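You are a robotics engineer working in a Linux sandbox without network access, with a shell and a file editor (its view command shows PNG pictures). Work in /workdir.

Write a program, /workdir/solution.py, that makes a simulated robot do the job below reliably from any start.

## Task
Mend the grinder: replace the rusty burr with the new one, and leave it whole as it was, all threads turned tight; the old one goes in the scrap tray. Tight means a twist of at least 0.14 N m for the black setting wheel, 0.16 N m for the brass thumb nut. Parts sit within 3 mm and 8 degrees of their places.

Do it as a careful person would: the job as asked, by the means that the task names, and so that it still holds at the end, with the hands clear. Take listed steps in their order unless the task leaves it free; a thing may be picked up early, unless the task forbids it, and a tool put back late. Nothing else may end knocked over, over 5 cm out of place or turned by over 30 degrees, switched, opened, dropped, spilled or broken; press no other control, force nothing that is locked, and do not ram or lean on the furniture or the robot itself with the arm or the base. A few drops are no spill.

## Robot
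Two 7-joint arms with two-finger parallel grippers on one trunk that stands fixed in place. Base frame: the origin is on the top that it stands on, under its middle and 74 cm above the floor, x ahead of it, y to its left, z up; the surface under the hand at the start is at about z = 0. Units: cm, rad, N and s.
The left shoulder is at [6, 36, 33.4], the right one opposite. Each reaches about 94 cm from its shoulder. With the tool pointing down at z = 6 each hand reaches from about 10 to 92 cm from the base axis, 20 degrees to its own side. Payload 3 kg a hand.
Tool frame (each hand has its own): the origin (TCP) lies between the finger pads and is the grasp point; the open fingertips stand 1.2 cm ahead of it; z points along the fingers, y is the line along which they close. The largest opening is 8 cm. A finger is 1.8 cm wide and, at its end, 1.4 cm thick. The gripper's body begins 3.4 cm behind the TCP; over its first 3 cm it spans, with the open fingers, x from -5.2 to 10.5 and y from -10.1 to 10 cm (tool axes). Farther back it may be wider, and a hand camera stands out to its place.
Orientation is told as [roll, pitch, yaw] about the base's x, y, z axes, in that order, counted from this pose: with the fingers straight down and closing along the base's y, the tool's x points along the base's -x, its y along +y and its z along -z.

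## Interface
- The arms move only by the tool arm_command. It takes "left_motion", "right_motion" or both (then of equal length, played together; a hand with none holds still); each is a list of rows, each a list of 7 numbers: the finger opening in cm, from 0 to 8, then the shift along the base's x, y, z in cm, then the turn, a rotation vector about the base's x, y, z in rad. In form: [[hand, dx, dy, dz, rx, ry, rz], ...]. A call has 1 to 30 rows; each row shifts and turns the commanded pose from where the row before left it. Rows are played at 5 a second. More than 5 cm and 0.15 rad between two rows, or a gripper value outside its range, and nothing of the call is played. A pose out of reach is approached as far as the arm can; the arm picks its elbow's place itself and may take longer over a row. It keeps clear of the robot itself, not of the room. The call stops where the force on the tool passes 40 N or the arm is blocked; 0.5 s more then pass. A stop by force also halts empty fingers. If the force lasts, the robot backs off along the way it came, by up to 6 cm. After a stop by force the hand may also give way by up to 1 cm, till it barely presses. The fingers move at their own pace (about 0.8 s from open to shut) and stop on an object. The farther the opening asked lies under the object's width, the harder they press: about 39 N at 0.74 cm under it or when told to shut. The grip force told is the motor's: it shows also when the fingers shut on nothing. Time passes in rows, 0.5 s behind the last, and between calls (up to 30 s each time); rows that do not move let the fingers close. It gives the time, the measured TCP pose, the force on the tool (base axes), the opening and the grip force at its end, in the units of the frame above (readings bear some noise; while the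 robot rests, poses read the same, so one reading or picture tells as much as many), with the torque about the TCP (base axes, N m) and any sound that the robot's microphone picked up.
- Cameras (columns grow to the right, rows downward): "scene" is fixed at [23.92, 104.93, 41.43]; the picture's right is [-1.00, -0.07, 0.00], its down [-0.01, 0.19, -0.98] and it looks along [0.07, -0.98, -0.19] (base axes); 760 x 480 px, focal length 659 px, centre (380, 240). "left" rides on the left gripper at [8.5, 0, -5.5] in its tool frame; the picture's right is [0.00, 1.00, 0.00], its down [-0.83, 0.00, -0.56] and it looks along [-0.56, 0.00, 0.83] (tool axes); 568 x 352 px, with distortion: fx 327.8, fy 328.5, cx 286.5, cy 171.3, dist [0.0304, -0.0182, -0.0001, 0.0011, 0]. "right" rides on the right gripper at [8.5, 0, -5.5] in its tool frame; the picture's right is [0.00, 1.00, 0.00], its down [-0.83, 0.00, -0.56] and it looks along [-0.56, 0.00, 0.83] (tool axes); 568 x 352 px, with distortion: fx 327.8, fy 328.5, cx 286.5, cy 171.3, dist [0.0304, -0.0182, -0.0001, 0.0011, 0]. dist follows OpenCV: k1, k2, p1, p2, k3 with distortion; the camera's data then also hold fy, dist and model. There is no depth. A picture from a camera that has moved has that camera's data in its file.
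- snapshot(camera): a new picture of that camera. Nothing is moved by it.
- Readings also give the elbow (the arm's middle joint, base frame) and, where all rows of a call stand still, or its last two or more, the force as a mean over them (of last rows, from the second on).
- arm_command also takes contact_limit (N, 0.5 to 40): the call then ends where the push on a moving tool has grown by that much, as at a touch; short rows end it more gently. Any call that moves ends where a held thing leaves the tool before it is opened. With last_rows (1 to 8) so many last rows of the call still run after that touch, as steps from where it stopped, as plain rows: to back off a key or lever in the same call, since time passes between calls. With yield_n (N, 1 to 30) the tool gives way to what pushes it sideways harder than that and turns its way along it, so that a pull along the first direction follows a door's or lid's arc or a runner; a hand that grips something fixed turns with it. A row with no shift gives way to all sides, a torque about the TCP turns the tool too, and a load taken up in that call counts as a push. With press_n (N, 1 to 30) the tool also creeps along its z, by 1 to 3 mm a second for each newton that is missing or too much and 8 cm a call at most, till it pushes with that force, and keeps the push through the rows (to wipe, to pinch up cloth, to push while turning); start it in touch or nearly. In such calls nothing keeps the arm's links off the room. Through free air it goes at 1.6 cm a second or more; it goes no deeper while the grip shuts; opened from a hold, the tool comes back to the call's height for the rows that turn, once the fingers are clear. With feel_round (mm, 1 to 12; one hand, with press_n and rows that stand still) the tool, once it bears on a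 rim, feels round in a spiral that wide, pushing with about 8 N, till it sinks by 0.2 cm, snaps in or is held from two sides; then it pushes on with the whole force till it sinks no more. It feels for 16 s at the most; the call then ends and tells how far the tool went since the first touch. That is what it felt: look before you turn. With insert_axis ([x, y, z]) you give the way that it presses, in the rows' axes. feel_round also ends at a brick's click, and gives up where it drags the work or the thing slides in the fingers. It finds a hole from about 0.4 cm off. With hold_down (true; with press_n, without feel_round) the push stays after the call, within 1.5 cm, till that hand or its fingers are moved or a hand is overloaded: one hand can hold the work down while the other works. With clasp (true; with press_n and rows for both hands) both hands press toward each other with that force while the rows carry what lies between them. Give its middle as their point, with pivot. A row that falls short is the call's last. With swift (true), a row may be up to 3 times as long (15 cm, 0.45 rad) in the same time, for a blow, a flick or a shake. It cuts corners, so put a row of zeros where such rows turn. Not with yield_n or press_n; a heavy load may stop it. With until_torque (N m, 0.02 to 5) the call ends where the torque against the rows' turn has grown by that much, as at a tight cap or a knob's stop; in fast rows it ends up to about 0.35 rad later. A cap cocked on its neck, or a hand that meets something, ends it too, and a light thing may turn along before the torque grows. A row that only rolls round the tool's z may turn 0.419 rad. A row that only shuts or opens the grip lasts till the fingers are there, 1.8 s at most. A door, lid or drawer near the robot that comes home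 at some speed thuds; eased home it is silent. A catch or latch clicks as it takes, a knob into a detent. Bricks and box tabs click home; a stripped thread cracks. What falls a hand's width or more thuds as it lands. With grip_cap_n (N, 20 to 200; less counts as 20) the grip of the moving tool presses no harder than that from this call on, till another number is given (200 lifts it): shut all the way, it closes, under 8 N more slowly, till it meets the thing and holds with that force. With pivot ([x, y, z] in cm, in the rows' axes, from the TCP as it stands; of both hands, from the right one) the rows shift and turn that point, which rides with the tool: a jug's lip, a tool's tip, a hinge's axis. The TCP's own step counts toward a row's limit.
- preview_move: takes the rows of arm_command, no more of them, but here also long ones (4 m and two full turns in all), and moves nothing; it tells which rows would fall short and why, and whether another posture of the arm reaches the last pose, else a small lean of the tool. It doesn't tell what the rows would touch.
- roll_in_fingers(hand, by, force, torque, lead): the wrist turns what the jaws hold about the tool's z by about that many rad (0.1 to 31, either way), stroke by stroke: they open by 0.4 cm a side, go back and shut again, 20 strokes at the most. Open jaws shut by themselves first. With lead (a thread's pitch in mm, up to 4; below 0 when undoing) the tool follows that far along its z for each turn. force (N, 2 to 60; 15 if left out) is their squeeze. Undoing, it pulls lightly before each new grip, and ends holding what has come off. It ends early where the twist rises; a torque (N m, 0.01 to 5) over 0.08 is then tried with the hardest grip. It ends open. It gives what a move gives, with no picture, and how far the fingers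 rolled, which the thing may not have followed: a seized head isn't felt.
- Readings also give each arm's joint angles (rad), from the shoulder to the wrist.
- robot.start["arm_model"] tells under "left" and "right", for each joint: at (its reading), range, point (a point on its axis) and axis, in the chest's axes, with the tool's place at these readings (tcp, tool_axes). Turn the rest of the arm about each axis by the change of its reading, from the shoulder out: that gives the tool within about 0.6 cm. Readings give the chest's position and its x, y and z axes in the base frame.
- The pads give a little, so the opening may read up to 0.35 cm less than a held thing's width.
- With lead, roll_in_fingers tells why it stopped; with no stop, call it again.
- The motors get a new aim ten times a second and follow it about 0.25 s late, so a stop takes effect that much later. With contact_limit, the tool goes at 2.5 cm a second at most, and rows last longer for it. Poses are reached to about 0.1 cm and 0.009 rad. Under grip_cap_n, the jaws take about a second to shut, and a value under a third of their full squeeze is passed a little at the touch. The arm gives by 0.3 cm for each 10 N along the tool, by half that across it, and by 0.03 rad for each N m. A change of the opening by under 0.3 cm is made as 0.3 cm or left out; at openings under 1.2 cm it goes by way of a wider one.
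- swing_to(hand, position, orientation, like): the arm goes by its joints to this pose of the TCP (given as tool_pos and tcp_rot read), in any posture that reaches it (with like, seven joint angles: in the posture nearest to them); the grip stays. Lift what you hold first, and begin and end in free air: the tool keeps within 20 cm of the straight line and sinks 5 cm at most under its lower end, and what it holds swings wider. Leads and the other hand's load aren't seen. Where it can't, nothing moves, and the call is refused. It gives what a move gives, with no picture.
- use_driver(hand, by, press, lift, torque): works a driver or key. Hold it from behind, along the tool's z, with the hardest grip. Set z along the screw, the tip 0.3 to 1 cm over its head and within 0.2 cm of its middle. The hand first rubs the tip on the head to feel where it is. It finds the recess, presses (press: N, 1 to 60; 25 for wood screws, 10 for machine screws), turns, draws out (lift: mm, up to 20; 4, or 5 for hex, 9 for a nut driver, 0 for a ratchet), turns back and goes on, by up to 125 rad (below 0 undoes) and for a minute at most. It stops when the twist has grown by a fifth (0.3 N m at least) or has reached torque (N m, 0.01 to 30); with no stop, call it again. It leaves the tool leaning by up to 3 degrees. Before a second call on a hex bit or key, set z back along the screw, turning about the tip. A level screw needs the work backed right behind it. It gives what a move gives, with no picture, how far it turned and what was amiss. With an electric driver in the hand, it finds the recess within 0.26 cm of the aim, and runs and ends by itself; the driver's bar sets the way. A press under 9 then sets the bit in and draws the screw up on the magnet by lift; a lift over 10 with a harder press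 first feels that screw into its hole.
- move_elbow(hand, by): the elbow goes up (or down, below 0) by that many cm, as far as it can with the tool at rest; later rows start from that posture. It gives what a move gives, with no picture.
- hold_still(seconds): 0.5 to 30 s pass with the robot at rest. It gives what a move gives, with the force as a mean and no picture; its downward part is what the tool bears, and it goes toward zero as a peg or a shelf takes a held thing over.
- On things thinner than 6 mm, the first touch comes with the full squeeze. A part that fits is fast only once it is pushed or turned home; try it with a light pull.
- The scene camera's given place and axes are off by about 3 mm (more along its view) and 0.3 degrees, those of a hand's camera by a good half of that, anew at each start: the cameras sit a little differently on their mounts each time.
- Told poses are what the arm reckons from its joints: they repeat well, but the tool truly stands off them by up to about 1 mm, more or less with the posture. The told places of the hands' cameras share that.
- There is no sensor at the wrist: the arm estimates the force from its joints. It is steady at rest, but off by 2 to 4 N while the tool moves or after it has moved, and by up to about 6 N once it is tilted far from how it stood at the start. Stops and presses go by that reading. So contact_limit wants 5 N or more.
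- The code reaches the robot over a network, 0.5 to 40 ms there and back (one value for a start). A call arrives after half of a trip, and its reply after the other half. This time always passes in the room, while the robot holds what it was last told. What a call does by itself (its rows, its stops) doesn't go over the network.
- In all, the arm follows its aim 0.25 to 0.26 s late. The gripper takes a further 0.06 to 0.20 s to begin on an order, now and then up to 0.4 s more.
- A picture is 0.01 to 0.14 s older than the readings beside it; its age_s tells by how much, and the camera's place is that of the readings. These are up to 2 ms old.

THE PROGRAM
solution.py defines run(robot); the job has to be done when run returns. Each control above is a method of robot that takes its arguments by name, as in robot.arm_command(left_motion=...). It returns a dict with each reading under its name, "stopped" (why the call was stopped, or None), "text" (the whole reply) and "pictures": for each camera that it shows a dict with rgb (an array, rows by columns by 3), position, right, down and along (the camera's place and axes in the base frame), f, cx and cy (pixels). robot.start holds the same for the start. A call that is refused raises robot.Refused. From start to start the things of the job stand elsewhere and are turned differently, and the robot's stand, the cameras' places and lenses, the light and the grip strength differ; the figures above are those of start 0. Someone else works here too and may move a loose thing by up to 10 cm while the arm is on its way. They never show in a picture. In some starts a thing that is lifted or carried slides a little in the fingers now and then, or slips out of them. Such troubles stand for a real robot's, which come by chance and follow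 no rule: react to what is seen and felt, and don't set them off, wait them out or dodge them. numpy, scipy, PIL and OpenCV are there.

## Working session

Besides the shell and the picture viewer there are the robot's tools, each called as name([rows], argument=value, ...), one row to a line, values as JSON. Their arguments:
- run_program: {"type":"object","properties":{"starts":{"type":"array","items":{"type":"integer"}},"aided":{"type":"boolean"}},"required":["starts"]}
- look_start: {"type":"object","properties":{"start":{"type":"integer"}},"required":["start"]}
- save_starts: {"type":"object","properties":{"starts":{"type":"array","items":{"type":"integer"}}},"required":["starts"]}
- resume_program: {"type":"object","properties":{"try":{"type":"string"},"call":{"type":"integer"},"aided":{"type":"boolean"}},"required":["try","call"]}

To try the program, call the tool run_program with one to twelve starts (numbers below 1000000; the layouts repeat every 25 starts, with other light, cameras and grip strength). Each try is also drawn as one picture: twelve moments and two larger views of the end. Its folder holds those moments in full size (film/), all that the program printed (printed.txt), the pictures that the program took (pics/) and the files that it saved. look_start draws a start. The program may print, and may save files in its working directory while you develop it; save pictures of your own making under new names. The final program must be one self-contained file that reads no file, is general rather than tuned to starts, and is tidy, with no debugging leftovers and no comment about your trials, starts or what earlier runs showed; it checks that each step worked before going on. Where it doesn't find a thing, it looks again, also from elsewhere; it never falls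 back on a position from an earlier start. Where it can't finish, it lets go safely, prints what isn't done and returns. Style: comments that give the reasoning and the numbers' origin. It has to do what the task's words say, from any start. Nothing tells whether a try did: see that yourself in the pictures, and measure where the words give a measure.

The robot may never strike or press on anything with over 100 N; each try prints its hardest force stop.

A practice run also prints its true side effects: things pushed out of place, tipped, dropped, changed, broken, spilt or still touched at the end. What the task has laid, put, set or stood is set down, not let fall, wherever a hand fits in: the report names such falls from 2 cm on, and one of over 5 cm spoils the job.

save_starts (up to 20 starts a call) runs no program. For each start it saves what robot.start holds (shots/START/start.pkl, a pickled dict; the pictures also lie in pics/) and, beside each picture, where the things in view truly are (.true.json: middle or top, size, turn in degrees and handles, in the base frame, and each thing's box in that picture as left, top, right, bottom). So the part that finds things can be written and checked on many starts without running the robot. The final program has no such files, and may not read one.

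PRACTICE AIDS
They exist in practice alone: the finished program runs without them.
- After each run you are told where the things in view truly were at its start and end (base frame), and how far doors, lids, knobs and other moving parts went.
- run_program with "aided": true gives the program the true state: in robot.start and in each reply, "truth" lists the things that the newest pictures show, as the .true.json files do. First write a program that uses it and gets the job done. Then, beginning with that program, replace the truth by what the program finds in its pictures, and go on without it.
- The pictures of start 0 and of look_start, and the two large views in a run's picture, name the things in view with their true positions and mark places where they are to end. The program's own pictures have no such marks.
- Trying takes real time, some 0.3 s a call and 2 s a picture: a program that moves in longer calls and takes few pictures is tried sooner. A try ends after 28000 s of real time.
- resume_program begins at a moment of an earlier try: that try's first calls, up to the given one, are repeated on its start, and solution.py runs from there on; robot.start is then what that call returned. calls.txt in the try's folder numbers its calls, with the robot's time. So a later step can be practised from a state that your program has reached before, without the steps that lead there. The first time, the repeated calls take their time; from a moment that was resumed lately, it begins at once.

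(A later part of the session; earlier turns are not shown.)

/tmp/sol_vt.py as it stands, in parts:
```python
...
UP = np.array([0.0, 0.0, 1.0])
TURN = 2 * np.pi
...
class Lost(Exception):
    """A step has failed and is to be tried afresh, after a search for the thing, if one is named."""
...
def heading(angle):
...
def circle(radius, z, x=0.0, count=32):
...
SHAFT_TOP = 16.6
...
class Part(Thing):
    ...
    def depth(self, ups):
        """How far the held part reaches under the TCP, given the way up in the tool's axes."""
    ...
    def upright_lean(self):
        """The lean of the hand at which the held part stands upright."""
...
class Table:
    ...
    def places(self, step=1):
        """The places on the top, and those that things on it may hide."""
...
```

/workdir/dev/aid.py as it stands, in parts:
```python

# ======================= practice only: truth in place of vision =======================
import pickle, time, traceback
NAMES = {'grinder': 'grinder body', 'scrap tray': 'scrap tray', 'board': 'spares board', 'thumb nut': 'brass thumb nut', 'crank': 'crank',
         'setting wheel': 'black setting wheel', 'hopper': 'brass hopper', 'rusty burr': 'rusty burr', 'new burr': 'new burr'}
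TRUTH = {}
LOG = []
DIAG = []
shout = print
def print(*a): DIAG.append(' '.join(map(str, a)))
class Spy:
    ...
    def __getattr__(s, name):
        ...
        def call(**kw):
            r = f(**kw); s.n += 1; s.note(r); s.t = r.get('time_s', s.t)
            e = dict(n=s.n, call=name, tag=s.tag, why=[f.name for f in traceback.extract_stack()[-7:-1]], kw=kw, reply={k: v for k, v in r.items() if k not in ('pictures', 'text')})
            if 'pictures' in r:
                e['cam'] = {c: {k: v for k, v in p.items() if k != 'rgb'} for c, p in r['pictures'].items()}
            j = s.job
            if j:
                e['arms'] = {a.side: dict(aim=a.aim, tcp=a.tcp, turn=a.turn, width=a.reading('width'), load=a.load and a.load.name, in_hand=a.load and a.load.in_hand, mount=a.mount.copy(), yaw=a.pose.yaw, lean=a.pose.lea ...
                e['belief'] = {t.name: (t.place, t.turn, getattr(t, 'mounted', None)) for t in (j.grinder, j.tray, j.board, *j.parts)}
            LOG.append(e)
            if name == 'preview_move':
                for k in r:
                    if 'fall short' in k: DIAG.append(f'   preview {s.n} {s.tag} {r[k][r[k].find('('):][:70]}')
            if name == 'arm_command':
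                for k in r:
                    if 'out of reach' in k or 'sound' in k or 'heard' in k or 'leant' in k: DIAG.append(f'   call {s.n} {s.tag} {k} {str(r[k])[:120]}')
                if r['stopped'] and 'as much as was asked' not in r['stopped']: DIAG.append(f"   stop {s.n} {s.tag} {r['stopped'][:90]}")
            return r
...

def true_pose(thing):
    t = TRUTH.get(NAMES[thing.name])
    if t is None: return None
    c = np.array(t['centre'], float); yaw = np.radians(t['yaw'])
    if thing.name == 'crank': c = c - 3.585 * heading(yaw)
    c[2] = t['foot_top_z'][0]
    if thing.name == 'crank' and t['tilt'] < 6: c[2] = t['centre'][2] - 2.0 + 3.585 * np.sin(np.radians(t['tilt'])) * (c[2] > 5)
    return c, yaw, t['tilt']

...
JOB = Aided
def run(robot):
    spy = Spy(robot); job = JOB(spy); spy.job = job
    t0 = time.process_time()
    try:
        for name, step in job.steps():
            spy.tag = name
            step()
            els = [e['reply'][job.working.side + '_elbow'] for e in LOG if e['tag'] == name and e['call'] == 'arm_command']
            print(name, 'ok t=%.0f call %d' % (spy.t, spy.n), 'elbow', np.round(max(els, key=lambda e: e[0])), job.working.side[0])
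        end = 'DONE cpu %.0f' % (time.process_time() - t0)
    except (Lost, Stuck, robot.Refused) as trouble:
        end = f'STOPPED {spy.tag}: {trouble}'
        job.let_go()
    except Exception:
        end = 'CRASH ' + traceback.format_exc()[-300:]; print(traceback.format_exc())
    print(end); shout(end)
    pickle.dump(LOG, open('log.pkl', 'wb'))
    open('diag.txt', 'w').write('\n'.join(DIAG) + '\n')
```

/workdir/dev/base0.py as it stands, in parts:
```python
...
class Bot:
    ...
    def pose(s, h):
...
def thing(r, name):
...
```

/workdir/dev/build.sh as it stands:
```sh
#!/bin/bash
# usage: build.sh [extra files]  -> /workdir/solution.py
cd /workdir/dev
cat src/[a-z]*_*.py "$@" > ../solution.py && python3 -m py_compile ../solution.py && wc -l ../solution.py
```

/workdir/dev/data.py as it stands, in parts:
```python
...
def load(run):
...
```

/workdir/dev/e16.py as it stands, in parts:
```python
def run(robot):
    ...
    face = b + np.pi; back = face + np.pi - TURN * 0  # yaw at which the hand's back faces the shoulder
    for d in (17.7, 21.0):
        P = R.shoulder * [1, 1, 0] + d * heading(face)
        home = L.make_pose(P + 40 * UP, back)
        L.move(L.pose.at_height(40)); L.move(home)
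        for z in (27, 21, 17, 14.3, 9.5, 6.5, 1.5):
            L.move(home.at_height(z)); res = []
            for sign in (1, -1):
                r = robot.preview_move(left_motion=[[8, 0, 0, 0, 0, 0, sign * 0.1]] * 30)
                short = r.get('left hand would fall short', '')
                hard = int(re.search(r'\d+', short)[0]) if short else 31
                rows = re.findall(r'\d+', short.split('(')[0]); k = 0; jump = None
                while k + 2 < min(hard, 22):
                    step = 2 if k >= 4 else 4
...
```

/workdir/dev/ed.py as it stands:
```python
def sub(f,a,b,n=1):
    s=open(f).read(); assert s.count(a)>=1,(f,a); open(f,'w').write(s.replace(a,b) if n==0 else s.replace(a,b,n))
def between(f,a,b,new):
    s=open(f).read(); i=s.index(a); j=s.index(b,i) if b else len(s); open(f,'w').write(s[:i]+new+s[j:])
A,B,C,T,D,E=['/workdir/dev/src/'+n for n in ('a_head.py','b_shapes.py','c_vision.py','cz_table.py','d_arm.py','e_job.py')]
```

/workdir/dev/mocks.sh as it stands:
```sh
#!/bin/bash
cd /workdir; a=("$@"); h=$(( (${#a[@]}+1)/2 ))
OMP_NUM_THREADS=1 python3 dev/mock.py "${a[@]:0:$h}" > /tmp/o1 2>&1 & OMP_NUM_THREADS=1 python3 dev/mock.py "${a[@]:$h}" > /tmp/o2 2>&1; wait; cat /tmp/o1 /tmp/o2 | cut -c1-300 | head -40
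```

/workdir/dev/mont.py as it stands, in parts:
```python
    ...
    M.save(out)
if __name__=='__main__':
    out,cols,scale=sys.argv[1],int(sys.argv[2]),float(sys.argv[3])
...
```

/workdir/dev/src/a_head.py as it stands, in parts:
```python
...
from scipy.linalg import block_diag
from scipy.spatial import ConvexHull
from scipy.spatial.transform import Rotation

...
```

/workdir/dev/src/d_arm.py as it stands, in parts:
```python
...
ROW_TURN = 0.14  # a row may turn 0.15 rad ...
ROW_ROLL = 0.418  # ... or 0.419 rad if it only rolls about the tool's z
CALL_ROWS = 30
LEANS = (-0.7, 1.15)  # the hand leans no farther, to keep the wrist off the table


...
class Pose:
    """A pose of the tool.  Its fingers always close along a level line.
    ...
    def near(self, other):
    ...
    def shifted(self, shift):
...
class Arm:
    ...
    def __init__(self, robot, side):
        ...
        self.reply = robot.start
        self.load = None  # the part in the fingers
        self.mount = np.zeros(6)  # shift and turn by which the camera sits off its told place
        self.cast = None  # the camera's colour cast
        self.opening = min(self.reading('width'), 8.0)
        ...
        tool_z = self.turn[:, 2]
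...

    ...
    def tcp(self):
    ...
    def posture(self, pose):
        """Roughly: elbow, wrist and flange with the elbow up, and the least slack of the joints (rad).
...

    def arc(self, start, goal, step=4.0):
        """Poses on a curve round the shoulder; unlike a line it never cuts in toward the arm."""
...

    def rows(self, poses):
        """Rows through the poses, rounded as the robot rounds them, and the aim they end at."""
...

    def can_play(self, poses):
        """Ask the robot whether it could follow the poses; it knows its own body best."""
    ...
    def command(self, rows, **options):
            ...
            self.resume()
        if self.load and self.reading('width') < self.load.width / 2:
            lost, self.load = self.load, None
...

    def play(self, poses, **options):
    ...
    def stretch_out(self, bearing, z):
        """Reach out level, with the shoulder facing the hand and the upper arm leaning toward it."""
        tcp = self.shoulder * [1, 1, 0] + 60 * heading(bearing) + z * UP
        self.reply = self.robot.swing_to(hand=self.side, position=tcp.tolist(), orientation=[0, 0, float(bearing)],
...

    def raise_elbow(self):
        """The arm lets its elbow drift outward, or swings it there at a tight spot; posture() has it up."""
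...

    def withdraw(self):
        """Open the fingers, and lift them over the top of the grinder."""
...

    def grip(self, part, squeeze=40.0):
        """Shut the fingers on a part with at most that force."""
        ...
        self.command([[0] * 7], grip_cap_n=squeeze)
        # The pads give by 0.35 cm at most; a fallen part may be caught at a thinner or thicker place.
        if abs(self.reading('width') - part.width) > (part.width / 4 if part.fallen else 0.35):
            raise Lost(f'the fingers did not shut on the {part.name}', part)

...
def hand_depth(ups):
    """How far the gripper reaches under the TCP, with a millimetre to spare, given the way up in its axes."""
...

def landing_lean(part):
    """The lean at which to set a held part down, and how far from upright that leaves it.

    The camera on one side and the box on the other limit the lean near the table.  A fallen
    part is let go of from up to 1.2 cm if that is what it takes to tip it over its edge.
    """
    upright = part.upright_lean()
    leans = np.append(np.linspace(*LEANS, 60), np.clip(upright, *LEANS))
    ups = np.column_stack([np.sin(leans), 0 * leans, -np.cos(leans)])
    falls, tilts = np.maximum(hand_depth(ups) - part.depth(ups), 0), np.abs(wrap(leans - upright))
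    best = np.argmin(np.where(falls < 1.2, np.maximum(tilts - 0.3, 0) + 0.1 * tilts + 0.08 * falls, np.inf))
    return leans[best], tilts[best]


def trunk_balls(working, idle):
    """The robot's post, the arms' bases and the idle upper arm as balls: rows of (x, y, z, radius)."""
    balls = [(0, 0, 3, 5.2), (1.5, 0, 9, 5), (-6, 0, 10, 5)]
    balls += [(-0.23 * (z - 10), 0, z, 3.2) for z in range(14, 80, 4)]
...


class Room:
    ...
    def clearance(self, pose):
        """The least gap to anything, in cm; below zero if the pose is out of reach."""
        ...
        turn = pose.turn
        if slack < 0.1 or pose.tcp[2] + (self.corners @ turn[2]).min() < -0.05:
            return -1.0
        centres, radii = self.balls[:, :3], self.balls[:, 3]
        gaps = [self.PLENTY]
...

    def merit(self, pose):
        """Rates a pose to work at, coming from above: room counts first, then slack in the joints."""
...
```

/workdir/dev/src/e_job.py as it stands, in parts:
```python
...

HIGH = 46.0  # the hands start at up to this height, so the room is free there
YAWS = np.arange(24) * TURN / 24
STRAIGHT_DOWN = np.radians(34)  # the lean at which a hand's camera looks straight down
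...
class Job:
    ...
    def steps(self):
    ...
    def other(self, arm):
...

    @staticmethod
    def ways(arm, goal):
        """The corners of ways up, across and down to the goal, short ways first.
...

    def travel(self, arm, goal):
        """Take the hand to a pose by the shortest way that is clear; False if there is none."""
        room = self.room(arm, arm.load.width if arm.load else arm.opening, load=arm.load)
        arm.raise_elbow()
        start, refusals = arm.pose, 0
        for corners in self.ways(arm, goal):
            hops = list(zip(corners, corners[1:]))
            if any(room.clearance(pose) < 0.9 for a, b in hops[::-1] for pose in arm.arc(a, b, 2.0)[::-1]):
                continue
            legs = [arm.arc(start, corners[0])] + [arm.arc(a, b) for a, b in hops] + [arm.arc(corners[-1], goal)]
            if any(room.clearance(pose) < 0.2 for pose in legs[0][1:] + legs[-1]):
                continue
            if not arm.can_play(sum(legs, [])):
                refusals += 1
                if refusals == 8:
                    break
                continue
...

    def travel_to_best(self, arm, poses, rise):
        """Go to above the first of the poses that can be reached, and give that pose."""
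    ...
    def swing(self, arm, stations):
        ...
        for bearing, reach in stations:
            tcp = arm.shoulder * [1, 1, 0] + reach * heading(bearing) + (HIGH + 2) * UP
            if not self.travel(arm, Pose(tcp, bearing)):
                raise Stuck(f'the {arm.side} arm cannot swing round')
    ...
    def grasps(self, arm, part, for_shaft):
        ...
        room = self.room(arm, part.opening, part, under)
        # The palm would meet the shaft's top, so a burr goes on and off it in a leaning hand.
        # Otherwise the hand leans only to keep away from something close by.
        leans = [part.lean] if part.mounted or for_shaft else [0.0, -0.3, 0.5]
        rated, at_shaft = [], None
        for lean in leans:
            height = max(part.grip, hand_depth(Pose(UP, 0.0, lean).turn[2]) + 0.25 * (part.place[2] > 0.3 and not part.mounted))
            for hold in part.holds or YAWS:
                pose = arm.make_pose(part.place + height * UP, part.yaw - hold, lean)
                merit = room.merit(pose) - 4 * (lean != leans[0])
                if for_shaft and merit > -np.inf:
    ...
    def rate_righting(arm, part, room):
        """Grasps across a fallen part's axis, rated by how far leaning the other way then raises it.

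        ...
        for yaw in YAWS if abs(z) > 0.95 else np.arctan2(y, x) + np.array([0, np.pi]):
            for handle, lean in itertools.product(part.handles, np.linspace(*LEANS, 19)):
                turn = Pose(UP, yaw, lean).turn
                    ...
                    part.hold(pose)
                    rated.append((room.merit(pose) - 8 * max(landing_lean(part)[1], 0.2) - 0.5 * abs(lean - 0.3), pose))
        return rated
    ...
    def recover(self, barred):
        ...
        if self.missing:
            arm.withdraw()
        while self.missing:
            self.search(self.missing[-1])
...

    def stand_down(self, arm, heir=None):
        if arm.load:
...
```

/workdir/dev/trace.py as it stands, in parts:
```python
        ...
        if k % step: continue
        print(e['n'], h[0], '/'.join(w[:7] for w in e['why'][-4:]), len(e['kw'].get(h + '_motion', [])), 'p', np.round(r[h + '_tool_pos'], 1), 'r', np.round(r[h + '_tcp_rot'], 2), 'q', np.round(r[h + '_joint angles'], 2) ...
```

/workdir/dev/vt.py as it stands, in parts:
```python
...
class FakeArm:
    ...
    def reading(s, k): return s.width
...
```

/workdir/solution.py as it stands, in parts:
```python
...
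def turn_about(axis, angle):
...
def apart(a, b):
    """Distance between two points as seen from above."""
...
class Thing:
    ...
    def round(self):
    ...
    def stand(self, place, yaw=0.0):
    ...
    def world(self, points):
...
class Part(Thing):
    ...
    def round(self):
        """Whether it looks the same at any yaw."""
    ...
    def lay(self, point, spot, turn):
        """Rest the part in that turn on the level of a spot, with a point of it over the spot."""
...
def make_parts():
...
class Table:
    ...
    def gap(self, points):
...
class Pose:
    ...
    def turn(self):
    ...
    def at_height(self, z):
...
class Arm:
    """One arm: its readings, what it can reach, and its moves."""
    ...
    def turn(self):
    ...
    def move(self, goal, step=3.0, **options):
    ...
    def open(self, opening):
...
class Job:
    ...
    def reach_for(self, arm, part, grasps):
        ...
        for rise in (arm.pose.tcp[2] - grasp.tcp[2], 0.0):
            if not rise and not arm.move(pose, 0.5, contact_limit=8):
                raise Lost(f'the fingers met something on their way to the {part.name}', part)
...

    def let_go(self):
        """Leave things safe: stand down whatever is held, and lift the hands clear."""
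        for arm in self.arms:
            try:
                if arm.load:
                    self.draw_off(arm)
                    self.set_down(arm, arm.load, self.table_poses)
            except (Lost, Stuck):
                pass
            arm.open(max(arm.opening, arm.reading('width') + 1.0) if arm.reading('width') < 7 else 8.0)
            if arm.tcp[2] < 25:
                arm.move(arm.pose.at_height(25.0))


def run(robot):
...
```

```bash
cd /workdir; cat > /tmp/e4.py <<'EOF'
import sys; sys.path.insert(0,'/workdir/dev')
from ed import *
between(E,"    def let_go(self)","def run(robot)",'''    def let_go(self):
        """Leave things safe: stand down whatever is held, if need be right below, and lift the hands clear."""
        def lower(arm):
            if arm.load:
                arm.move(arm.pose.at_height(1.5), 0.4, contact_limit=6)

        for arm, action in itertools.product(self.arms, (self.stand_down, lower, Arm.withdraw)):
            try:
                action(arm)
            except (Lost, Stuck, self.robot.Refused) as trouble:
                print(f'While letting go: {trouble}.')


''')
s=open('/workdir/dev/aid.py').read()
i=s.index('def true_pose'); j=s.index('def run(robot)')
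s=s[:i]+'''
_fit = fit
def fit(thing, views, slack, *a, **k):
    p = thing.place; q = _fit(thing, views, slack, *a, **k)
    who = traceback.extract_stack()[-2].name
    if who not in ('find', 'recognise', 'find_crank_side'):
        FITS.append((SPY.n, who, thing.name, q, p, thing.place, thing.turn))
        if q < 0.45: DIAG.append(f'   low {SPY.n} {who} {thing.name} {q:.2f}')
    return q
_recognise = recognise
def recognise(part, views, spot, others):
    q = _recognise(part, views, spot, others); t = TRUTH.get(NAMES[part.name], {})
    DIAG.append(f'   recognise {SPY.n} {part.name} q {q:.2f} views {len(views)} at {np.round(part.world(part.shape.extremes.mean(0)), 1)} tilt {np.degrees(part.tilt):.0f} yaw {np.degrees(part.yaw):.0f}; true {t.get("centre")} {t.get("tilt")} {t.get("yaw")}')
    return q
FITS = []
JOB = Job
'''+s[j:]
s=s.replace("    spy = Spy(robot); job","    global SPY\n    SPY = spy = Spy(robot); job").replace("    pickle.dump(LOG, open('log.pkl', 'wb'))","    pickle.dump(LOG, open('log.pkl', 'wb')); pickle.dump(FITS, open('fits.pkl', 'wb'))")
s=s.replace("print(name, 'ok t=%.0f call %d' % (spy.t, spy.n), 'elbow', np.round(max(els, key=lambda e: e[0])), job.working.side[0])","print(name, 'ok t=%.0f call %d' % (spy.t, spy.n), job.working.side[0])")
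s=s.replace("            els = [e['reply'][job.working.side + '_elbow'] for e in LOG if e['tag'] == name and e['call'] == 'arm_command']\n","")
s=s.replace("truth in place of vision","a log of the calls").replace("def print(*a): DIAG.append(' '.join(map(str, a)))","def print(*a): DIAG.append(f'[{SPY.n}] ' + ' '.join(map(str, a)))")
open('/workdir/dev/aid.py','w').write(s)
EOF
cp dev/aid.py dev/aid_old.py; python3 /tmp/e4.py
cat > dev/mock.py <<'EOF'
"""Kinematic stand-in for the robot with crude pictures, to exercise the code: [DROP=p] python3 mock.py start..."""
import sys, pickle, json, glob, importlib.util, numpy as np, time, os, cv2
from scipy.spatial.transform import Rotation as Rot
spec = importlib.util.spec_from_file_location('sol', os.environ.get('SOL', '/workdir/solution.py')); S = importlib.util.module_from_spec(spec); sys.modules['sol']=S; spec.loader.exec_module(S)
os.chdir('/tmp')
sys.path.insert(0, '/workdir/dev'); from data import load
DROP = float(os.environ.get('DROP', 0)); SEED = int(os.environ.get('SEED', 0))
COL = {'grinder': (90, 90, 90), 'scrap tray': (100, 140, 200), 'board': (130, 130, 130), 'thumb nut': (210, 160, 30), 'hopper': (200, 150, 30), 'crank': (170, 170, 170),
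       'setting wheel': (50, 50, 50), 'rusty burr': (130, 60, 40), 'new burr': (180, 180, 180)}
CAM = np.array([[0, 1, 0], [-.83, 0, -.56], [-.56, 0, .83]]) / [[1], [1.00125], [1.00125]]
class Mock:
    class Refused(Exception): pass
    def __init__(s, n):
        s.start = pickle.load(open(f'/workdir/shots/{n % 25}/start.pkl', 'rb')); s.T = {}; s.rng = np.random.default_rng(n + 1000 * SEED)
        D = load(sorted(glob.glob(f'/workdir/runs/02[0-5]*_start{n}'))[0]); s.pics = {h: [d['pic'] for d in D[:4] if d['side'] == h] for h in ('left', 'right')}
        for f in glob.glob(f'/workdir/shots/{n % 25}/pics/*.true.json'):
            for t in json.load(open(f))['things']: s.T[t['name']] = t
        for d in D[::-1]: s.T.update(d['now'])
        if 'scrap tray' not in s.T: s.T['scrap tray'] = dict(name='scrap tray', centre=s.T['scrap']['top'], yaw=s.T['scrap']['yaw'], tilt=0, foot_top_z=[0, 2.2])
        if 'spares board' not in s.T: s.T['spares board'] = s.T['new burr']
        g = s.T['grinder body']; s.g = np.array(g['centre'][:2]); s.P = {}; s.fixed = []
        for k, sh in (('grinder', S.BODY), ('scrap tray', S.TRAY), ('board', S.BOARD)):
            t = S.Thing(k, sh); t.stand([*s.T[S.NAMES[k]]['centre'][:2], 0], np.radians(s.T[S.NAMES[k]]['yaw'])); s.fixed.append(t)
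        for p in S.make_parts():
            if p.mounted: p.stand([*s.g, p.seat], np.radians(g['yaw']))
            else: p.stand([*s.T['new burr']['centre'][:2], 0.6], 0)
            p.ang = 0.0; s.P[p.name] = p
        s.A = {h: dict(p=np.array(s.start[h + '_tool_pos']), R=Rot.from_euler('xyz', s.start[h + '_tcp_rot']).as_matrix() @ S.TOOL_DOWN, w=8.0, held=None, M=0, F=0) for h in ('left', 'right')}
        s.t = 0; s.drops = []; s.wood = {}
    def reply(s, stopped=None):
        r = dict(stopped=stopped, time_s=s.t)
        for h, a in s.A.items():
            r.update({h + '_tool_pos': list(a['p']), h + '_tcp_rot': list(Rot.from_matrix(a['R'] @ S.TOOL_DOWN).as_euler('xyz')), h + '_width': a['w'], h + '_joint angles': [0] * 7, h + '_elbow': [0] * 3, h + '_moment': [0, 0, a['M']], h + '_ft_force': [0, 0, a['F']]})
        r['truth'] = [dict(name=S.NAMES[p.name], centre=list(np.round(p.world(p.shape.extremes.mean(0)), 1).tolist()), yaw=round(np.degrees(p.yaw)), tilt=round(np.degrees(p.tilt))) for p in s.P.values()]; return r
    def snapshot(s, camera):
        if s.pics[camera]: return dict(pictures={camera: s.pics[camera].pop(0)})
        a = s.A[camera]; eye = a['p'] + a['R'] @ [8.5, 0, -5.5]; ax = a['R'] @ CAM.T
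        cast = next(x for x in S.SPY.job.arms if x.side == camera).cast; gain = np.exp([cast[0], 0, -cast[1]])
        im = np.zeros((352, 568, 3), np.uint8); im[:] = (193, 140, 91)
        def px(P):
            L = (P - eye) @ ax; return np.round((L[:, :2] / np.maximum(L[:, 2:], .5) * 328 + [286.5, 171.3]) * 16).clip(-1e6, 1e6).astype(np.int32)
        items = [(t, k) for t in s.fixed[1:] + s.fixed[:1] for k in range(len(t.shape.corners)) if k < 3]
        items += sorted([(t, k) for t in s.P.values() for k in range(len(t.shape.corners))], key=lambda i: i[0].world(i[0].shape.corners[i[1]].mean(0))[2] + .001 * i[1])
        for t, k in items:
            C = t.world(t.shape.corners[k])
            if ((C - eye) @ ax[:, 2]).min() < 1: continue
            h = cv2.convexHull(px(C)); c = np.array(COL[t.name]); cv2.fillConvexPoly(im, h, (c * (1 - .1 * k)).tolist(), cv2.LINE_AA, 4)
            cv2.polylines(im, [h], True, (c * (.6 - .1 * k)).tolist(), 1, cv2.LINE_AA, 4)
            if k == min(len(t.shape.corners), 3) - 1:
                for rim in t.shape.rims:
                    if ((eye - t.world(rim[0])) @ t.turn[:, 2] > 0) == (rim[0, 2] > .3): cv2.polylines(im, [px(t.world(rim))], True, (c * .5).tolist(), 1, cv2.LINE_AA, 4)
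        im = np.clip(im * gain + s.rng.normal(0, 1.5, im.shape), 0, 255).astype(np.uint8)
        return dict(truth=s.reply()['truth'], pictures={camera: dict(rgb=im, position=eye, right=ax[:, 0], down=ax[:, 1], along=ax[:, 2], f=328., cx=286.5, cy=171.3)})
    def swing_to(s, hand, position, orientation, like):
        s.A[hand].update(p=np.array(position), R=Rot.from_euler('xyz', orientation).as_matrix() @ S.TOOL_DOWN); return s.reply()
    def move_elbow(s, **kw): return s.reply()
    def preview_move(s, **kw): return {}
    def level(s, p):
        return next((z for t, z in zip(s.fixed[1:], (.4, .6)) if np.abs((p - t.place) @ t.turn)[:2].max() < 4.8), 0)
    def settle(s, p):
        if S.apart(p.place, s.g) < 1: return
        def laid(rest):  # the rest, turned about the vertical, that is nearest to the present turn
            return max((S.turn_about(S.UP, y) @ rest for y in np.radians(np.arange(0, 360, 1))), key=lambda R: R[:, 2] @ p.turn[:, 2] + (.3 if p.holds else .01) * R[:, 0] @ p.turn[:, 0])
        R = max(map(laid, p.rests), key=lambda R: R[:, 2] @ p.turn[:, 2]); c = p.shape.extremes.mean(0); w = p.world(c)
        p.lay(c, np.array([*w[:2], s.level(w)]), R)
    def drop(s, a):
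        p = a['held']; a.update(held=None, w=0); j = S.SPY.job
        for k in range(300):
            w = np.array([*a['p'][:2] + s.rng.normal(0, 7 + k / 10, 2), 0])
            if j.table.gap(w[None])[0] > 4 and all(S.apart(w, t.place) > 12 for t in s.fixed) and all(S.apart(w, q.place) > 7 for q in s.P.values() if q is not p) and np.hypot(*w[:2]) > 12 and np.hypot(w[0] - 6, abs(w[1]) - 36) > 15: break
        p.lay(p.shape.extremes.mean(0), w, S.turn_about(S.UP, s.rng.uniform(0, 6.3)) @ p.rests[s.rng.integers(len(p.rests))])
        s.drops.append((p.name[:7], np.round(w[:2]).astype(int).tolist(), round(np.degrees(p.tilt)))); S.DIAG.append(f'   DROP {s.drops[-1]}')
    def arm_command(s, **kw):
        h = 'left' if 'left_motion' in kw else 'right'; a = s.A[h]; rows = np.array(kw[h + '_motion']); assert len(rows) <= 30
        s.t += 0.5
        for r in rows:
            s.t += 0.2
            assert np.linalg.norm(r[1:4]) <= 5 and (np.linalg.norm(r[4:]) <= 0.15 or (abs(r[6]) <= .419 and not r[4:6].any())) and 0 <= r[0] <= 8, r
            if r[0] > 0:
                if a['held']: s.settle(a['held'])
                s.t += 0.6 * (a['w'] != r[0]); a.update(w=r[0], held=None, M=0)
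            elif not a['held'] and a['w']:
                d = lambda p: min(np.linalg.norm(p.world(q) - a['p']) for q in (p.grip * S.UP, *p.handles))
                s.t += 0.8; p = min(s.P.values(), key=lambda p: np.linalg.norm(p.place + p.grip * S.UP - a['p']) if S.apart(p.place, s.g) < 1 else d(p))
                if d(p) < 1: a.update(w=p.width, held=p)
                else: a['w'] = 0
            dR = Rot.from_rotvec(r[4:]).as_matrix(); p = a['held']; old = a['p']
            a['p'] = a['p'] + r[1:4]; a['R'] = dR @ a['R']
            if p:
                p.place = a['p'] + dR @ (p.place - old); p.turn = dR @ p.turn
                on = S.apart(p.place, s.g) < 0.3
                if on and p.pitch and p.place[2] < p.seat + p.entry + 0.25:
                    full = p.entry / p.pitch * S.TURN
                    p.ang = np.clip(p.ang + r[6], -1, full); a['M'] = 0.3 * max(0, -p.ang)
                    if p.ang < full: p.place[2] = p.seat + p.entry * p.ang / full
                floor = p.seat + p.entry * (p.ang > 1) if on else s.level(p.place); low = p.place[2] if on else p.world(p.shape.extremes)[:, 2].min()
                if 'contact_limit' in kw and r[3] < 0 and low < floor:
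                    a['p'][2] += floor - low; p.place[2] += floor - low
                    return s.reply('as much as was asked')
                if np.linalg.norm(r[1:4]) > 2 and s.rng.random() < DROP and len(s.drops) < 5:
                    s.drop(a); return s.reply('the held thing left the tool')
        return s.reply()
S.Arm.raise_elbow = lambda s: None
if __name__ == '__main__':
    import io, contextlib
    for n in map(int, sys.argv[1:]):
        S.TRUTH.clear(); S.LOG.clear(); S.DIAG.clear(); m = Mock(n); buf = io.StringIO()
        with contextlib.redirect_stdout(buf): S.run(m)
        out = list(S.DIAG); open(f'/tmp/mock{n}.txt', 'w').write('\n'.join(out) + '\n')
        arms = ''.join(l.split()[-1] for l in out if ' ok t=' in l)
        ok = all(S.apart(p.place, m.g) < .3 and abs(p.place[2] - p.seat) < .3 and p.tilt < .1 for k, p in m.P.items() if k != 'rusty burr') and m.level(m.P['rusty burr'].place) == .4
        print(n, arms, 'WHOLE' if ok else 'not whole', out[-1].replace('\n',' ')[-130:], 't', int(m.t), 'calls', len(S.LOG), 'retries', sum('Trying' in l for l in out), m.drops)
EOF
dev/build.sh aid.py; dev/mocks.sh 25 26 28 30; cat /tmp/mock25.txt | head -40
```

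```text
1760 ../solution.py
25 rrrrrrrrrrrr WHOLE [444] DONE cpu 36 t 597 calls 444 retries 0 []
26 llllllllllll WHOLE [443] DONE cpu 35 t 598 calls 443 retries 0 []
28 llllllllllll WHOLE [445] DONE cpu 37 t 585 calls 445 retries 0 []
30 rrrrrrlrrrrr WHOLE [462] DONE cpu 35 t 618 calls 462 retries 1 []
[33] find the things ok t=42 call 33 r
[87] take off the thumb nut ok t=129 call 87 r
[108] take off the crank ok t=151 call 108 r
[154] take off the setting wheel ok t=226 call 154 r
[175] take off the hopper ok t=249 call 175 r
[197] put the rusty burr in the tray ok t=278 call 197 r
[226] put on the new burr ok t=318 call 226 r
[251] put on the hopper ok t=345 call 251 r
[325] setting wheel: 4.4 turns, twists [0.3 0.3]
[327] put on the setting wheel tight ok t=445 call 327 r
[351] put on the crank ok t=470 call 351 r
[434] thumb nut: 6.5 turns, twists [0.3 0.3]
[436] put on the thumb nut tight ok t=592 call 436 r
[444] hopper: 0.10 high, -1.7 deg
[444] crank: 0.01 high, 0.0 deg
[444] thumb nut: -0.04 high, 0.0 deg
[444] check the work ok t=598 call 444 r
[444] DONE cpu 36
```

```bash
cd /workdir; time DROP=0.025 dev/mocks.sh 25 26 28 30 33 35 38 39
```

```text
25 rrrrrrlrrrrr WHOLE [562] DONE cpu 44 t 730 calls 562 retries 3 [('new bur', [31, 43], 90), ('setting', [39, 13], 0)]
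26 llllllllllll WHOLE [443] DONE cpu 32 t 598 calls 443 retries 0 []
28 llllllllllll WHOLE [508] DONE cpu 54 t 642 calls 508 retries 2 [('crank', [35, -23], 90)]
30 rrrrrrrr not whole [289] STOPPED put on the setting wheel tight: no hand can get at the setting wheel t 365 calls 289 retries 2 [('setting', [32, 5], 0), ('setting', [24, 9], 90)]
33 lllllrrlll not whole [477] STOPPED put on the thumb nut tight: no hand can get at the thumb nut t 592 calls 477 retries 3 [('rusty b', [52, -46], 90), ('rusty b', [34, -37], 0), ('thumb n', [8, -14], 0)]
35 rr not whole [143] STOPPED take off the crank: the right arm cannot swing round t 180 calls 143 retries 2 [('crank', [26, -11], 90)]
38 rrrrrrlrrrrr WHOLE [502] DONE cpu 43 t 649 calls 502 retries 4 [('thumb n', [25, 23], 0), ('hopper', [24, -6], 0), ('setting', [34, 19], 0)]
39 lllll not whole [213] STOPPED put the rusty burr in the tray: no hand can get at the rusty burr t 293 calls 213 retries 1 [('rusty b', [40, -9], 90)]
real	6m56.654s
user	9m27.752s
sys	0m8.696s
```

```bash
cd /workdir; cat /tmp/mock35.txt | cut -c1-220; tail -5 /tmp/mock33.txt | cut -c1-220; grep -i "swing\|preview" runs/025_start41/diag.txt | head; cat > dev/plan.py <<'EOF'
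"""Draws a plan of the job's belief."""
import numpy as np, cv2
def plan(S, j, pts=(), z=6):
    tab = j.table; im = np.zeros(tab.SIZE + (3,), np.uint8); im[tab.gaps > 0] = (90, 90, 90); im[tab.top] = (90, 150, 200)
    im = cv2.resize(im, None, fx=z, fy=z, interpolation=cv2.INTER_NEAREST)
    px = lambda P: np.ascontiguousarray(((np.array(P, float)[..., :2] - tab.CORNER + .5) * z)[..., ::-1].astype(np.int32))
    for t in (j.grinder, j.tray, j.board, *j.parts):
        for c in t.shape.corners: cv2.polylines(im, [cv2.convexHull(px(t.world(c)))], True, (255, 255, 255))
    for b in S.trunk_balls(j.working, j.other(j.working)):
        if b[2] < 40: cv2.circle(im, tuple(px(b).tolist()), int(b[3] * z), (0, 0, 160))
    for a in j.arms: cv2.circle(im, tuple(px(a.tcp).tolist()), 4, (0, 255, 0), -1)
    for p, c in pts: cv2.circle(im, tuple(px(p).tolist()), 3, c, -1)
    return im[::-1, ::-1]
EOF
```

```text
[33] find the things ok t=42 call 33 r
[88] take off the thumb nut ok t=127 call 88 r
   DROP ('crank', [26, -11], 90)
   stop 103 take off the crank the held thing left the tool
[103] Trying again: the crank slipped out of the fingers.
   recognise 117 crank q 0.97 views 2 at [ 25.8 -10.6   1.2] tilt 90 yaw 153; true [25.8, -10.6, 1.2] 90 153
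[137] Trying again: the crank has been tipped up and needs a fresh look.
[143] STOPPED take off the crank: the right arm cannot swing round
   DROP ('thumb n', [8, -14], 0)
   stop 454 put on the thumb nut tight the held thing left the tool
[454] Trying again: the thumb nut slipped out of the fingers.
   recognise 473 thumb nut q 0.98 views 2 at [  7.5 -14.1   1. ] tilt 0 yaw 0; true [7.5, -14.1, 1.0] 0 68
[477] STOPPED put on the thumb nut tight: no hand can get at the thumb nut
STOPPED put on the new burr: the left arm cannot swing round
```

```bash
cd /workdir; cat > dev/dbg.py <<'EOF'
import sys; sys.path.insert(0,'/workdir/dev')
from mock import *
from plan import plan
np.set_printoptions(precision=2,suppress=True,linewidth=200)
def upto(n,name=None):
    S.TRUTH.clear(); m=Mock(n); spy=S.SPY=S.Spy(m); j=S.Job(spy); spy.job=j
    try:
        for nm,step in j.steps():
            if nm==name: return j
            spy.tag=nm; step()
    except (S.Lost,S.Stuck) as e: print('stopped',e)
    return j
EOF
cat > /tmp/t3.py <<'EOF'
import sys; sys.path.insert(0,'/workdir/dev')
from dbg import *
j=upto(35); a=j.working; print(a.side,a.pose,a.opening)
for e in S.LOG[-14:]: print(e['n'],e['call'],e['why'][-4:],e['arms'][a.side]['tcp'],'%.2f %.2f'%(e['arms'][a.side]['yaw'],e['arms'][a.side]['lean']))
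room=j.room(a,a.opening)
for dz in range(0,30,3): p=a.pose.shifted(dz*S.UP); print(dz,room.clearance(p),a.posture(p)[1],a.posture(p)[0][1])
cv2.imwrite('/workdir/v/m1.png',plan(S,j))
L=pickle.load(open('/workdir/runs/025_start41/log.pkl','rb'))
for e in L[-8:]: print(e['n'],e['call'],e['why'][-4:],e['arms']['left']['tcp'],'%.2f %.2f'%(e['arms']['left']['yaw'],e['arms']['left']['lean']))
EOF
DROP=0.025 python3 /tmp/t3.py | cut -c1-200
```

```text
stopped the right arm cannot swing round
right Pose(tcp=array([25.26, -4.72, 20.8 ]), yaw=np.float64(3.6654804520408897), lean=np.float64(1.1497428114060129)) 4.05
126 snapshot ['take', 'reach_for', 'see', 'look'] [ 23.52 -10.54   1.55] 1.10 0.02
127 arm_command ['settle', 'move', 'play', 'command'] [ 23.52 -10.54   1.55] 1.11 0.02
128 arm_command ['bring', 'take', 'grip', 'command'] [ 23.51 -10.59   1.55] 1.11 0.02
129 arm_command ['shift', 'move', 'play', 'command'] [ 23.51 -10.59   1.55] 1.11 0.02
130 preview_move ['set_down', 'travel_to_best', 'travel', 'can_play'] [ 23.51 -10.59   4.55] 1.11 0.02
131 arm_command ['travel_to_best', 'travel', 'play', 'command'] [ 23.51 -10.59   4.55] 1.11 0.02
132 arm_command ['travel_to_best', 'travel', 'play', 'command'] [ 23.51 -10.59   8.15] 3.67 1.15
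133 preview_move ['bring', 'set_down', 'travel_to_best', 'can_play'] [25.26 -4.72  8.15] 3.67 1.15
134 arm_command ['set_down', 'move', 'play', 'command'] [25.26 -4.72  8.15] 3.67 1.15
135 arm_command ['set_down', 'move', 'play', 'command'] [25.26 -4.72  4.65] 3.67 1.15
136 arm_command ['set_down', 'release', 'open', 'command'] [25.26 -4.72  3.15] 3.67 1.15
137 arm_command ['shift', 'move', 'play', 'command'] [25.26 -4.72  3.15] 3.67 1.15
138 arm_command ['recover', 'withdraw', 'open', 'command'] [25.26 -4.72  9.15] 3.67 1.15
139 arm_command ['withdraw', 'move', 'play', 'command'] [25.26 -4.72  9.15] 3.67 1.15
0 -1.0 -0.15932387903210668 [ 14.23 -18.49  34.74]
3 -1.0 -0.2278975988647339 [ 14.28 -19.54  36.66]
6 -1.0 -0.29786780273463653 [ 14.11 -20.63  38.12]
9 -1.0 -0.3617045067910311 [ 13.62 -21.51  39.2 ]
12 -1.0 -0.38521634793177706 [ 12.9  -21.93  40.33]
15 -1.0 -0.3446720755507645 [ 12.18 -21.97  41.91]
18 -1.0 -0.24657495486003783 [ 11.6  -21.83  43.93]
21 -1.0 -0.10499143445716222 [ 11.14 -21.65  46.25]
24 -1.0 0.06876665485445485 [ 10.78 -21.47  48.75]
27 4.0 0.2665175870190136 [ 10.48 -21.29  51.37]
205 arm_command ['set_down', 'move', 'play', 'command'] [ 51.99 -25.95   7.42] -2.97 0.55
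206 arm_command ['set_down', 'move', 'play', 'command'] [ 52.06 -25.85   3.92] -2.97 0.55
207 arm_command ['bring', 'set_down', 'open', 'command'] [ 52.03 -25.92   2.42] -2.97 0.55
208 arm_command ['shift', 'move', 'play', 'command'] [ 52.03 -25.81   2.43] -2.97 0.55
209 snapshot ['bring', 'set_down', 'see', 'look'] [ 51.99 -25.81   8.42] -2.97 0.55
210 arm_command ['run', 'let_go', 'open', 'command'] [ 51.99 -25.81   8.42] -2.97 0.55
211 arm_command ['let_go', 'move', 'play', 'command'] [ 51.99 -25.82   8.39] -2.97 0.55
212 arm_command ['run', 'let_go', 'open', 'command'] [ 52.04 -25.77  24.94] -2.97 0.55
```

```bash
cd /workdir; cat > /tmp/e5.py <<'EOF'
import sys; sys.path.insert(0,'/workdir/dev')
from ed import *
sub(A,"from scipy.spatial import ConvexHull\n","from scipy.sparse.csgraph import dijkstra\nfrom scipy.spatial import ConvexHull\n")
sub(D,"""        if slack < 0.1 or pose.tcp[2] + (self.corners @ turn[2]).min() < -0.05:
            return -1.0
""","""        if slack < 0.1 or pose.tcp[2] + (self.corners @ turn[2]).min() < -0.05:
            return 10 * min(slack - 0.1, 0.0) - 0.1
""")
between(D,"    def withdraw(self)","    def grip(self",'')
sub(D,"""        # The pads give by 0.35 cm at most; a fallen part may be caught at a thinner or thicker place.
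        if abs(self.reading('width') - part.width) > (part.width / 4 if part.fallen else 0.35):
""","""        self.span = self.reading('width')
        # The pads give by 0.35 cm at most; a fallen part may be caught anywhere, but is nowhere under 1.2 cm.
        if self.span < 0.8 or (abs(self.span - part.width) > 0.35 and not part.fallen):
""")
sub(D,"self.reading('width') < self.load.width / 2","self.reading('width') < self.span / 2")
sub(D,"        self.load = None  # the part in the fingers\n","        self.load = None  # the part in the fingers\n        self.span = 0.0  # the width at which they last shut\n")
between(D,"    def arc(self","    def rows(self",'''    def polar(self, pose):
        """A pose as reach and bearing from the shoulder, height, yaw and lean."""
        return np.array([apart(pose.tcp, self.shoulder), self.bearing(pose.tcp), pose.tcp[2], pose.yaw, pose.lean])

    def from_polar(self, reach, bearing, z, yaw, lean=0.0):
        return Pose(self.shoulder * [1, 1, 0] + reach * heading(bearing) + z * UP, yaw, lean)

    def arc(self, start, goal, step=4.0):
        """Poses on a curve round the shoulder; unlike a line it never cuts in toward the arm."""
        a, b = self.polar(start), self.polar(goal)
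        length = np.linalg.norm((b - a)[:3] * [1, max(a[0], b[0]), 1])
        count = int(max(length / step, np.linalg.norm((b - a)[3:]) / ROW_TURN)) + 1
        return [self.from_polar(*values) for values in np.linspace(a, b, count + 1)[1:]]

''')
between(D,"def landing_lean","def trunk_balls",'''def landing_lean(part):
    """The lean at which to set a held part down, and how far from upright that leaves it.

    The camera on one side and the box on the other limit the lean near the table.  A fallen
    part is let go of from up to 1.2 cm if that is what it takes to tip it over its edge.
    """
    leans = np.append(np.linspace(*LEANS, 60), np.clip(part.upright_lean(), *LEANS))
    ups = np.column_stack([np.sin(leans), 0 * leans, -np.cos(leans)])
    falls = np.maximum(hand_depth(ups) - part.depth(ups), 0)
    tilts = np.arccos(np.clip(ups @ part.in_hand[1][:, 2], -1, 1))
    heights = part.depth(ups) + ups @ (part.in_hand[0] + part.in_hand[1] @ part.shape.cloud.mean(0))  # of its middle
    costs = np.maximum(tilts - 0.3, 0) + 0.2 * tilts + 0.08 * falls + 0.02 * heights + 0.01 * np.abs(leans)
    best = np.argmin(np.where(falls < 1.2, costs, np.inf))
    return leans[best], tilts[best]


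''')
# ways
between(E,"    @staticmethod\n    def ways","    def travel_to_best",'''    def travel(self, arm, goal):
        """Take the hand to a pose by a short way that is clear; False if there is none."""
        arm.raise_elbow()
        route = Route(arm, self.room(arm, arm.span if arm.load else arm.opening, load=arm.load), goal)
        for corners in itertools.chain(itertools.islice(route.plain(), 8), itertools.islice(route.winding(), 3)):
            legs = [arm.arc(a, b) for a, b in zip(corners, corners[1:]) if not a.near(b)]
            if legs and not arm.can_play(sum(legs, [])):
                continue
            for leg in legs:
                if not arm.play(leg):
                    raise Lost(f'the {arm.side} arm met something on its way')
                arm.raise_elbow()
            return True
        return False

''')
sub(E,"HIGH = 46.0  # the hands start at up to this height, so the room is free there\n","")
sub(D,"CALL_ROWS = 30\n","CALL_ROWS = 30\nHIGH = 46.0  # the hands start at up to this height, so the room is free there\n")
open(D,'a').write('''
class Route:
    """The clear ways of a hand from where it is to a goal, each as a list of corners."""

    def __init__(self, arm, room, goal):
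        self.arm, self.room, self.start, self.goal = arm, room, arm.pose, goal
        self.tightest = min(room.clearance(self.start) - 0.05, 0.2)

    def clear(self, a, b):
        """A way keeps 0.9 cm from things, and 0.2 cm over its ends; it may leave a start that is tighter."""
        for pose in self.arm.arc(a, b, 2.0)[::-1]:
            over = min(apart(pose.tcp, self.start.tcp) + 5 * abs(pose.yaw - self.start.yaw),
                       apart(pose.tcp, self.goal.tcp) + 5 * abs(pose.yaw - self.goal.yaw)) < 1.0
            leaving = np.linalg.norm(pose.tcp - self.start.tcp) < 5.0 and self.tightest < 0.2
            if self.room.clearance(pose) < (self.tightest if leaving else 0.2 if over else 0.9):
                return False
        return True

    def plain(self):
        """Ways up, across and down, short ones first.

        Across is either straight round the shoulder, with the hand turning early, evenly or late,
        or by a detour that swings nearer to the shoulder or farther from it.
        """
        arm, start, goal, ways = self.arm, self.start, self.goal, []
        low, high = sorted([start.tcp[2], goal.tcp[2]])
        bearing, sweep = arm.bearing(start.tcp), arm.bearing(goal.tcp) - arm.bearing(start.tcp)
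        detours = [[], [Pose(goal.tcp, start.yaw + sweep, start.lean)], [Pose(start.tcp, goal.yaw - sweep, goal.lean)]]
        for reach, roll in itertools.product((32, 40, 48), np.linspace(start.yaw, goal.yaw - sweep, 3)):
            detours.append([arm.from_polar(reach, bearing + k * sweep, 0, roll + k * sweep) for k in (0.2, 0.8)])
            detours.append([arm.from_polar(reach, (bearing + sweep / 2) / 2, 0, roll + sweep / 2)])
        for z in (*np.arange(high, max(high, HIGH) + 0.1, 3.0), *np.arange(high - 3, max(low, 20), -3.0)):
            for detour in detours:
                corners = [pose.at_height(z) for pose in (start, *detour, goal)]
                length = sum(apart(a.tcp, b.tcp) for a, b in zip(corners, corners[1:]))
                ways.append((length + 2 * abs(z - high) + 5 * len(detour), [start, *corners, goal]))
        for _, corners in sorted(ways, key=lambda way: way[0]):
            if all(self.clear(a, b) for a, b in list(zip(corners, corners[1:]))[::-1]):
                yield corners

    def winding(self):
        """Ways through a net of free poses, strewn round both ends and between them, for tight places."""
        ends = np.array([self.arm.polar(self.start), self.arm.polar(self.goal)])
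        scale = np.array([1, 45, 1, 10, 15])  # about how far the hand moves for each
        dice = np.random.default_rng(0)
        shares = dice.uniform(-0.5, 1.5, (900, 1)).clip(0, 1)
        strewn = ends[0] + shares * (ends[1] - ends[0]) + dice.normal(0, 1, (900, 5)) * dice.uniform(1, 14, (900, 1)) / scale
        strewn[:, 2] += dice.uniform(0, 1, 900) ** 3 * (HIGH - strewn[:, 2])
        free = (node for node in strewn if node[2] > 6 and self.room.clearance(self.arm.from_polar(*node)) > 1.5)
        nodes = np.array([*ends, *itertools.islice(free, 250)])
        poses = [self.arm.from_polar(*node) for node in nodes]
        costs = 3 + np.linalg.norm((nodes[:, None] - nodes) * scale, axis=2) ** 1.2
        checked = set()
        for _ in range(300):  # take the shortest way, and strike out its first hop that is not clear
            before = dijkstra(costs, indices=1, return_predecessors=True)[1]
            if before[0] < 0:
                return
            way = [0]
            while way[-1] != 1:
                way.append(before[way[-1]])
            for a, b in zip(way, way[1:]):
                if (a, b) not in checked and not self.clear(poses[a], poses[b]):
                    break
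                checked.add((a, b))
            else:
                yield [poses[index] for index in way]
                a, b = way[len(way) // 2 - 1], way[len(way) // 2]
            costs[a, b] = costs[b, a] = np.inf

''')
sub(E,"""            tcp = arm.shoulder * [1, 1, 0] + reach * heading(bearing) + (HIGH + 2) * UP
            if not self.travel(arm, Pose(tcp, bearing)):""","""            if not self.travel(arm, arm.from_polar(reach, bearing, HIGH + 2, bearing)):""")
sub(D,"tcp = self.shoulder * [1, 1, 0] + 60 * heading(bearing) + z * UP","tcp = self.from_polar(60, bearing, z, bearing).tcp")
sub(E,"            arm.withdraw()\n","            self.withdraw(arm)\n")
sub(E,"        arm.withdraw()\n","        self.withdraw(arm)\n")
sub(E,"Arm.withdraw","self.withdraw")
sub(E,"    def stand_down(self",'''    def withdraw(self, arm):
        """Open the fingers and lift them over the parts on the table, or over the shaft if they are at it."""
        arm.open(min(max(arm.opening, arm.reading('width') + 1.0, 4.0), 8.0))
        at_shaft = self.grinder.place is not None and apart(arm.tcp, self.grinder.place) < 4
        arm.move(arm.pose.at_height(max(arm.pose.tcp[2], SHAFT_TOP + 4.2 if at_shaft else 9.0)), 1.5)

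    def stand_down(self''')
# grasps
between(E,"        # The palm would meet the shaft's top","            for hold in part.holds",'''        # The palm would meet the shaft's top, so a burr goes on and off it in a leaning hand.
        # Otherwise the hand leans only to keep away from something close by.
        leans = [part.lean] if part.mounted or for_shaft else [0.0, -0.3, 0.4, -0.5, 0.8]
        rated, at_shaft = [], None
        for lean in leans:
            height = max(part.grip, hand_depth(Pose(UP, 0.0, lean).turn[2]) + 0.25 * (part.place[2] > 0.3 and not part.mounted))
            if height > part.grip + 0.5:
                continue
''')
sub(E,"room.merit(pose) - 4 * (lean != leans[0])","room.merit(pose) - (3 + 2 * abs(lean)) * (lean != leans[0])")
between(E,"        \"\"\"Grasps across a fallen part's axis","            for handle, lean in",'''        """Grasps of a fallen part, rated by how far leaning the other way then raises it.

        Gripped across its axis it goes from its side to upright, or from upside down to its side.
        Gripped by its ends it stays as it lies, but can be taken out of a tight place.
        """
        x, y, z = part.turn[:, 2]
        floor = part.world(part.shape.extremes)[:, 2].min()
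        rated = []
        for quarter, askew in itertools.product(range(4), (0.0, -0.25, 0.25, -0.5, 0.5)):
            yaw = np.arctan2(y, x) + quarter * TURN / 4 + askew
            handles = part.handles if quarter % 2 == 0 or abs(z) > 0.95 else [part.shape.corners[0].mean(0) * [0, 0, 1]]
''')
sub(E,"for handle, lean in itertools.product(part.handles, np.linspace(*LEANS, 19)):","for handle, lean in itertools.product(handles, np.linspace(*LEANS, 19)):")
sub(E,"""                    rated.append((room.merit(pose) - 8 * max(landing_lean(part)[1], 0.2) - 0.5 * abs(lean - 0.3), pose))""",
"""                    tilt = max(landing_lean(part)[1], 0.2)
                    rated.append((room.merit(pose) - 8 * tilt - 0.5 * abs(lean - 0.3) - 4 * abs(askew) * (abs(z) < 0.95), pose))""")
EOF
python3 /tmp/e5.py; dev/build.sh aid.py; python3 - <<'EOF'
import sys; sys.path.insert(0,'/workdir/dev')
from vt import *
for lean in (-.7,-.5,-.4,-.3,0,.4,.6,.8,.9,1.0,1.15): print(lean, S.hand_depth(S.Pose(S.UP,0.,lean).turn[2]).round(2))
EOF
time DROP=0.025 dev/mocks.sh 30 33 35 39
```

```text
1812 ../solution.py
-0.7 4.18
-0.5 2.02
-0.4 1.58
-0.3 1.53
0 1.3
0.4 1.58
0.6 1.63
0.8 1.62
0.9 1.59
1.0 2.15
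1.15 3.09
30 rrrrrrrrrrrr WHOLE [452] DONE cpu 57 t 600 calls 452 retries 1 [('setting', [32, 5], 0)]
33 lllllrrlllll WHOLE [557] DONE cpu 56 t 707 calls 557 retries 3 [('rusty b', [52, -46], 90), ('rusty b', [32, -35], 0)]
35 rrrrrrlrrrrr WHOLE [740] DONE cpu 101 t 869 calls 740 retries 9 [('crank', [26, -11], 90), ('thumb n', [32, 9], 0), ('thumb n', [37, 15], 90), ('thumb n', [30, 0], 90), ('thumb n', [6, 11], 90)]
39 lllllrrlllll WHOLE [588] DONE cpu 58 t 744 calls 588 retries 3 [('rusty b', [40, -9], 90), ('rusty b', [39, -42], 0)]
real	2m39.648s
user	4m27.033s
sys	0m6.463s
```

```bash
cd /workdir
cp solution.py /tmp/sol_bg.py; (for s in 1 2; do SOL=/tmp/sol_bg.py SEED=$s DROP=0.025 OMP_NUM_THREADS=1 nice python3 dev/mock.py 25 26 27 28 29 30 31 32 33 34 35 36 37 38 39 40 41 42 43 44 45 46 49; done > /tmp/bg1.txt 2>&1 &)
```

```text
(no output)
```

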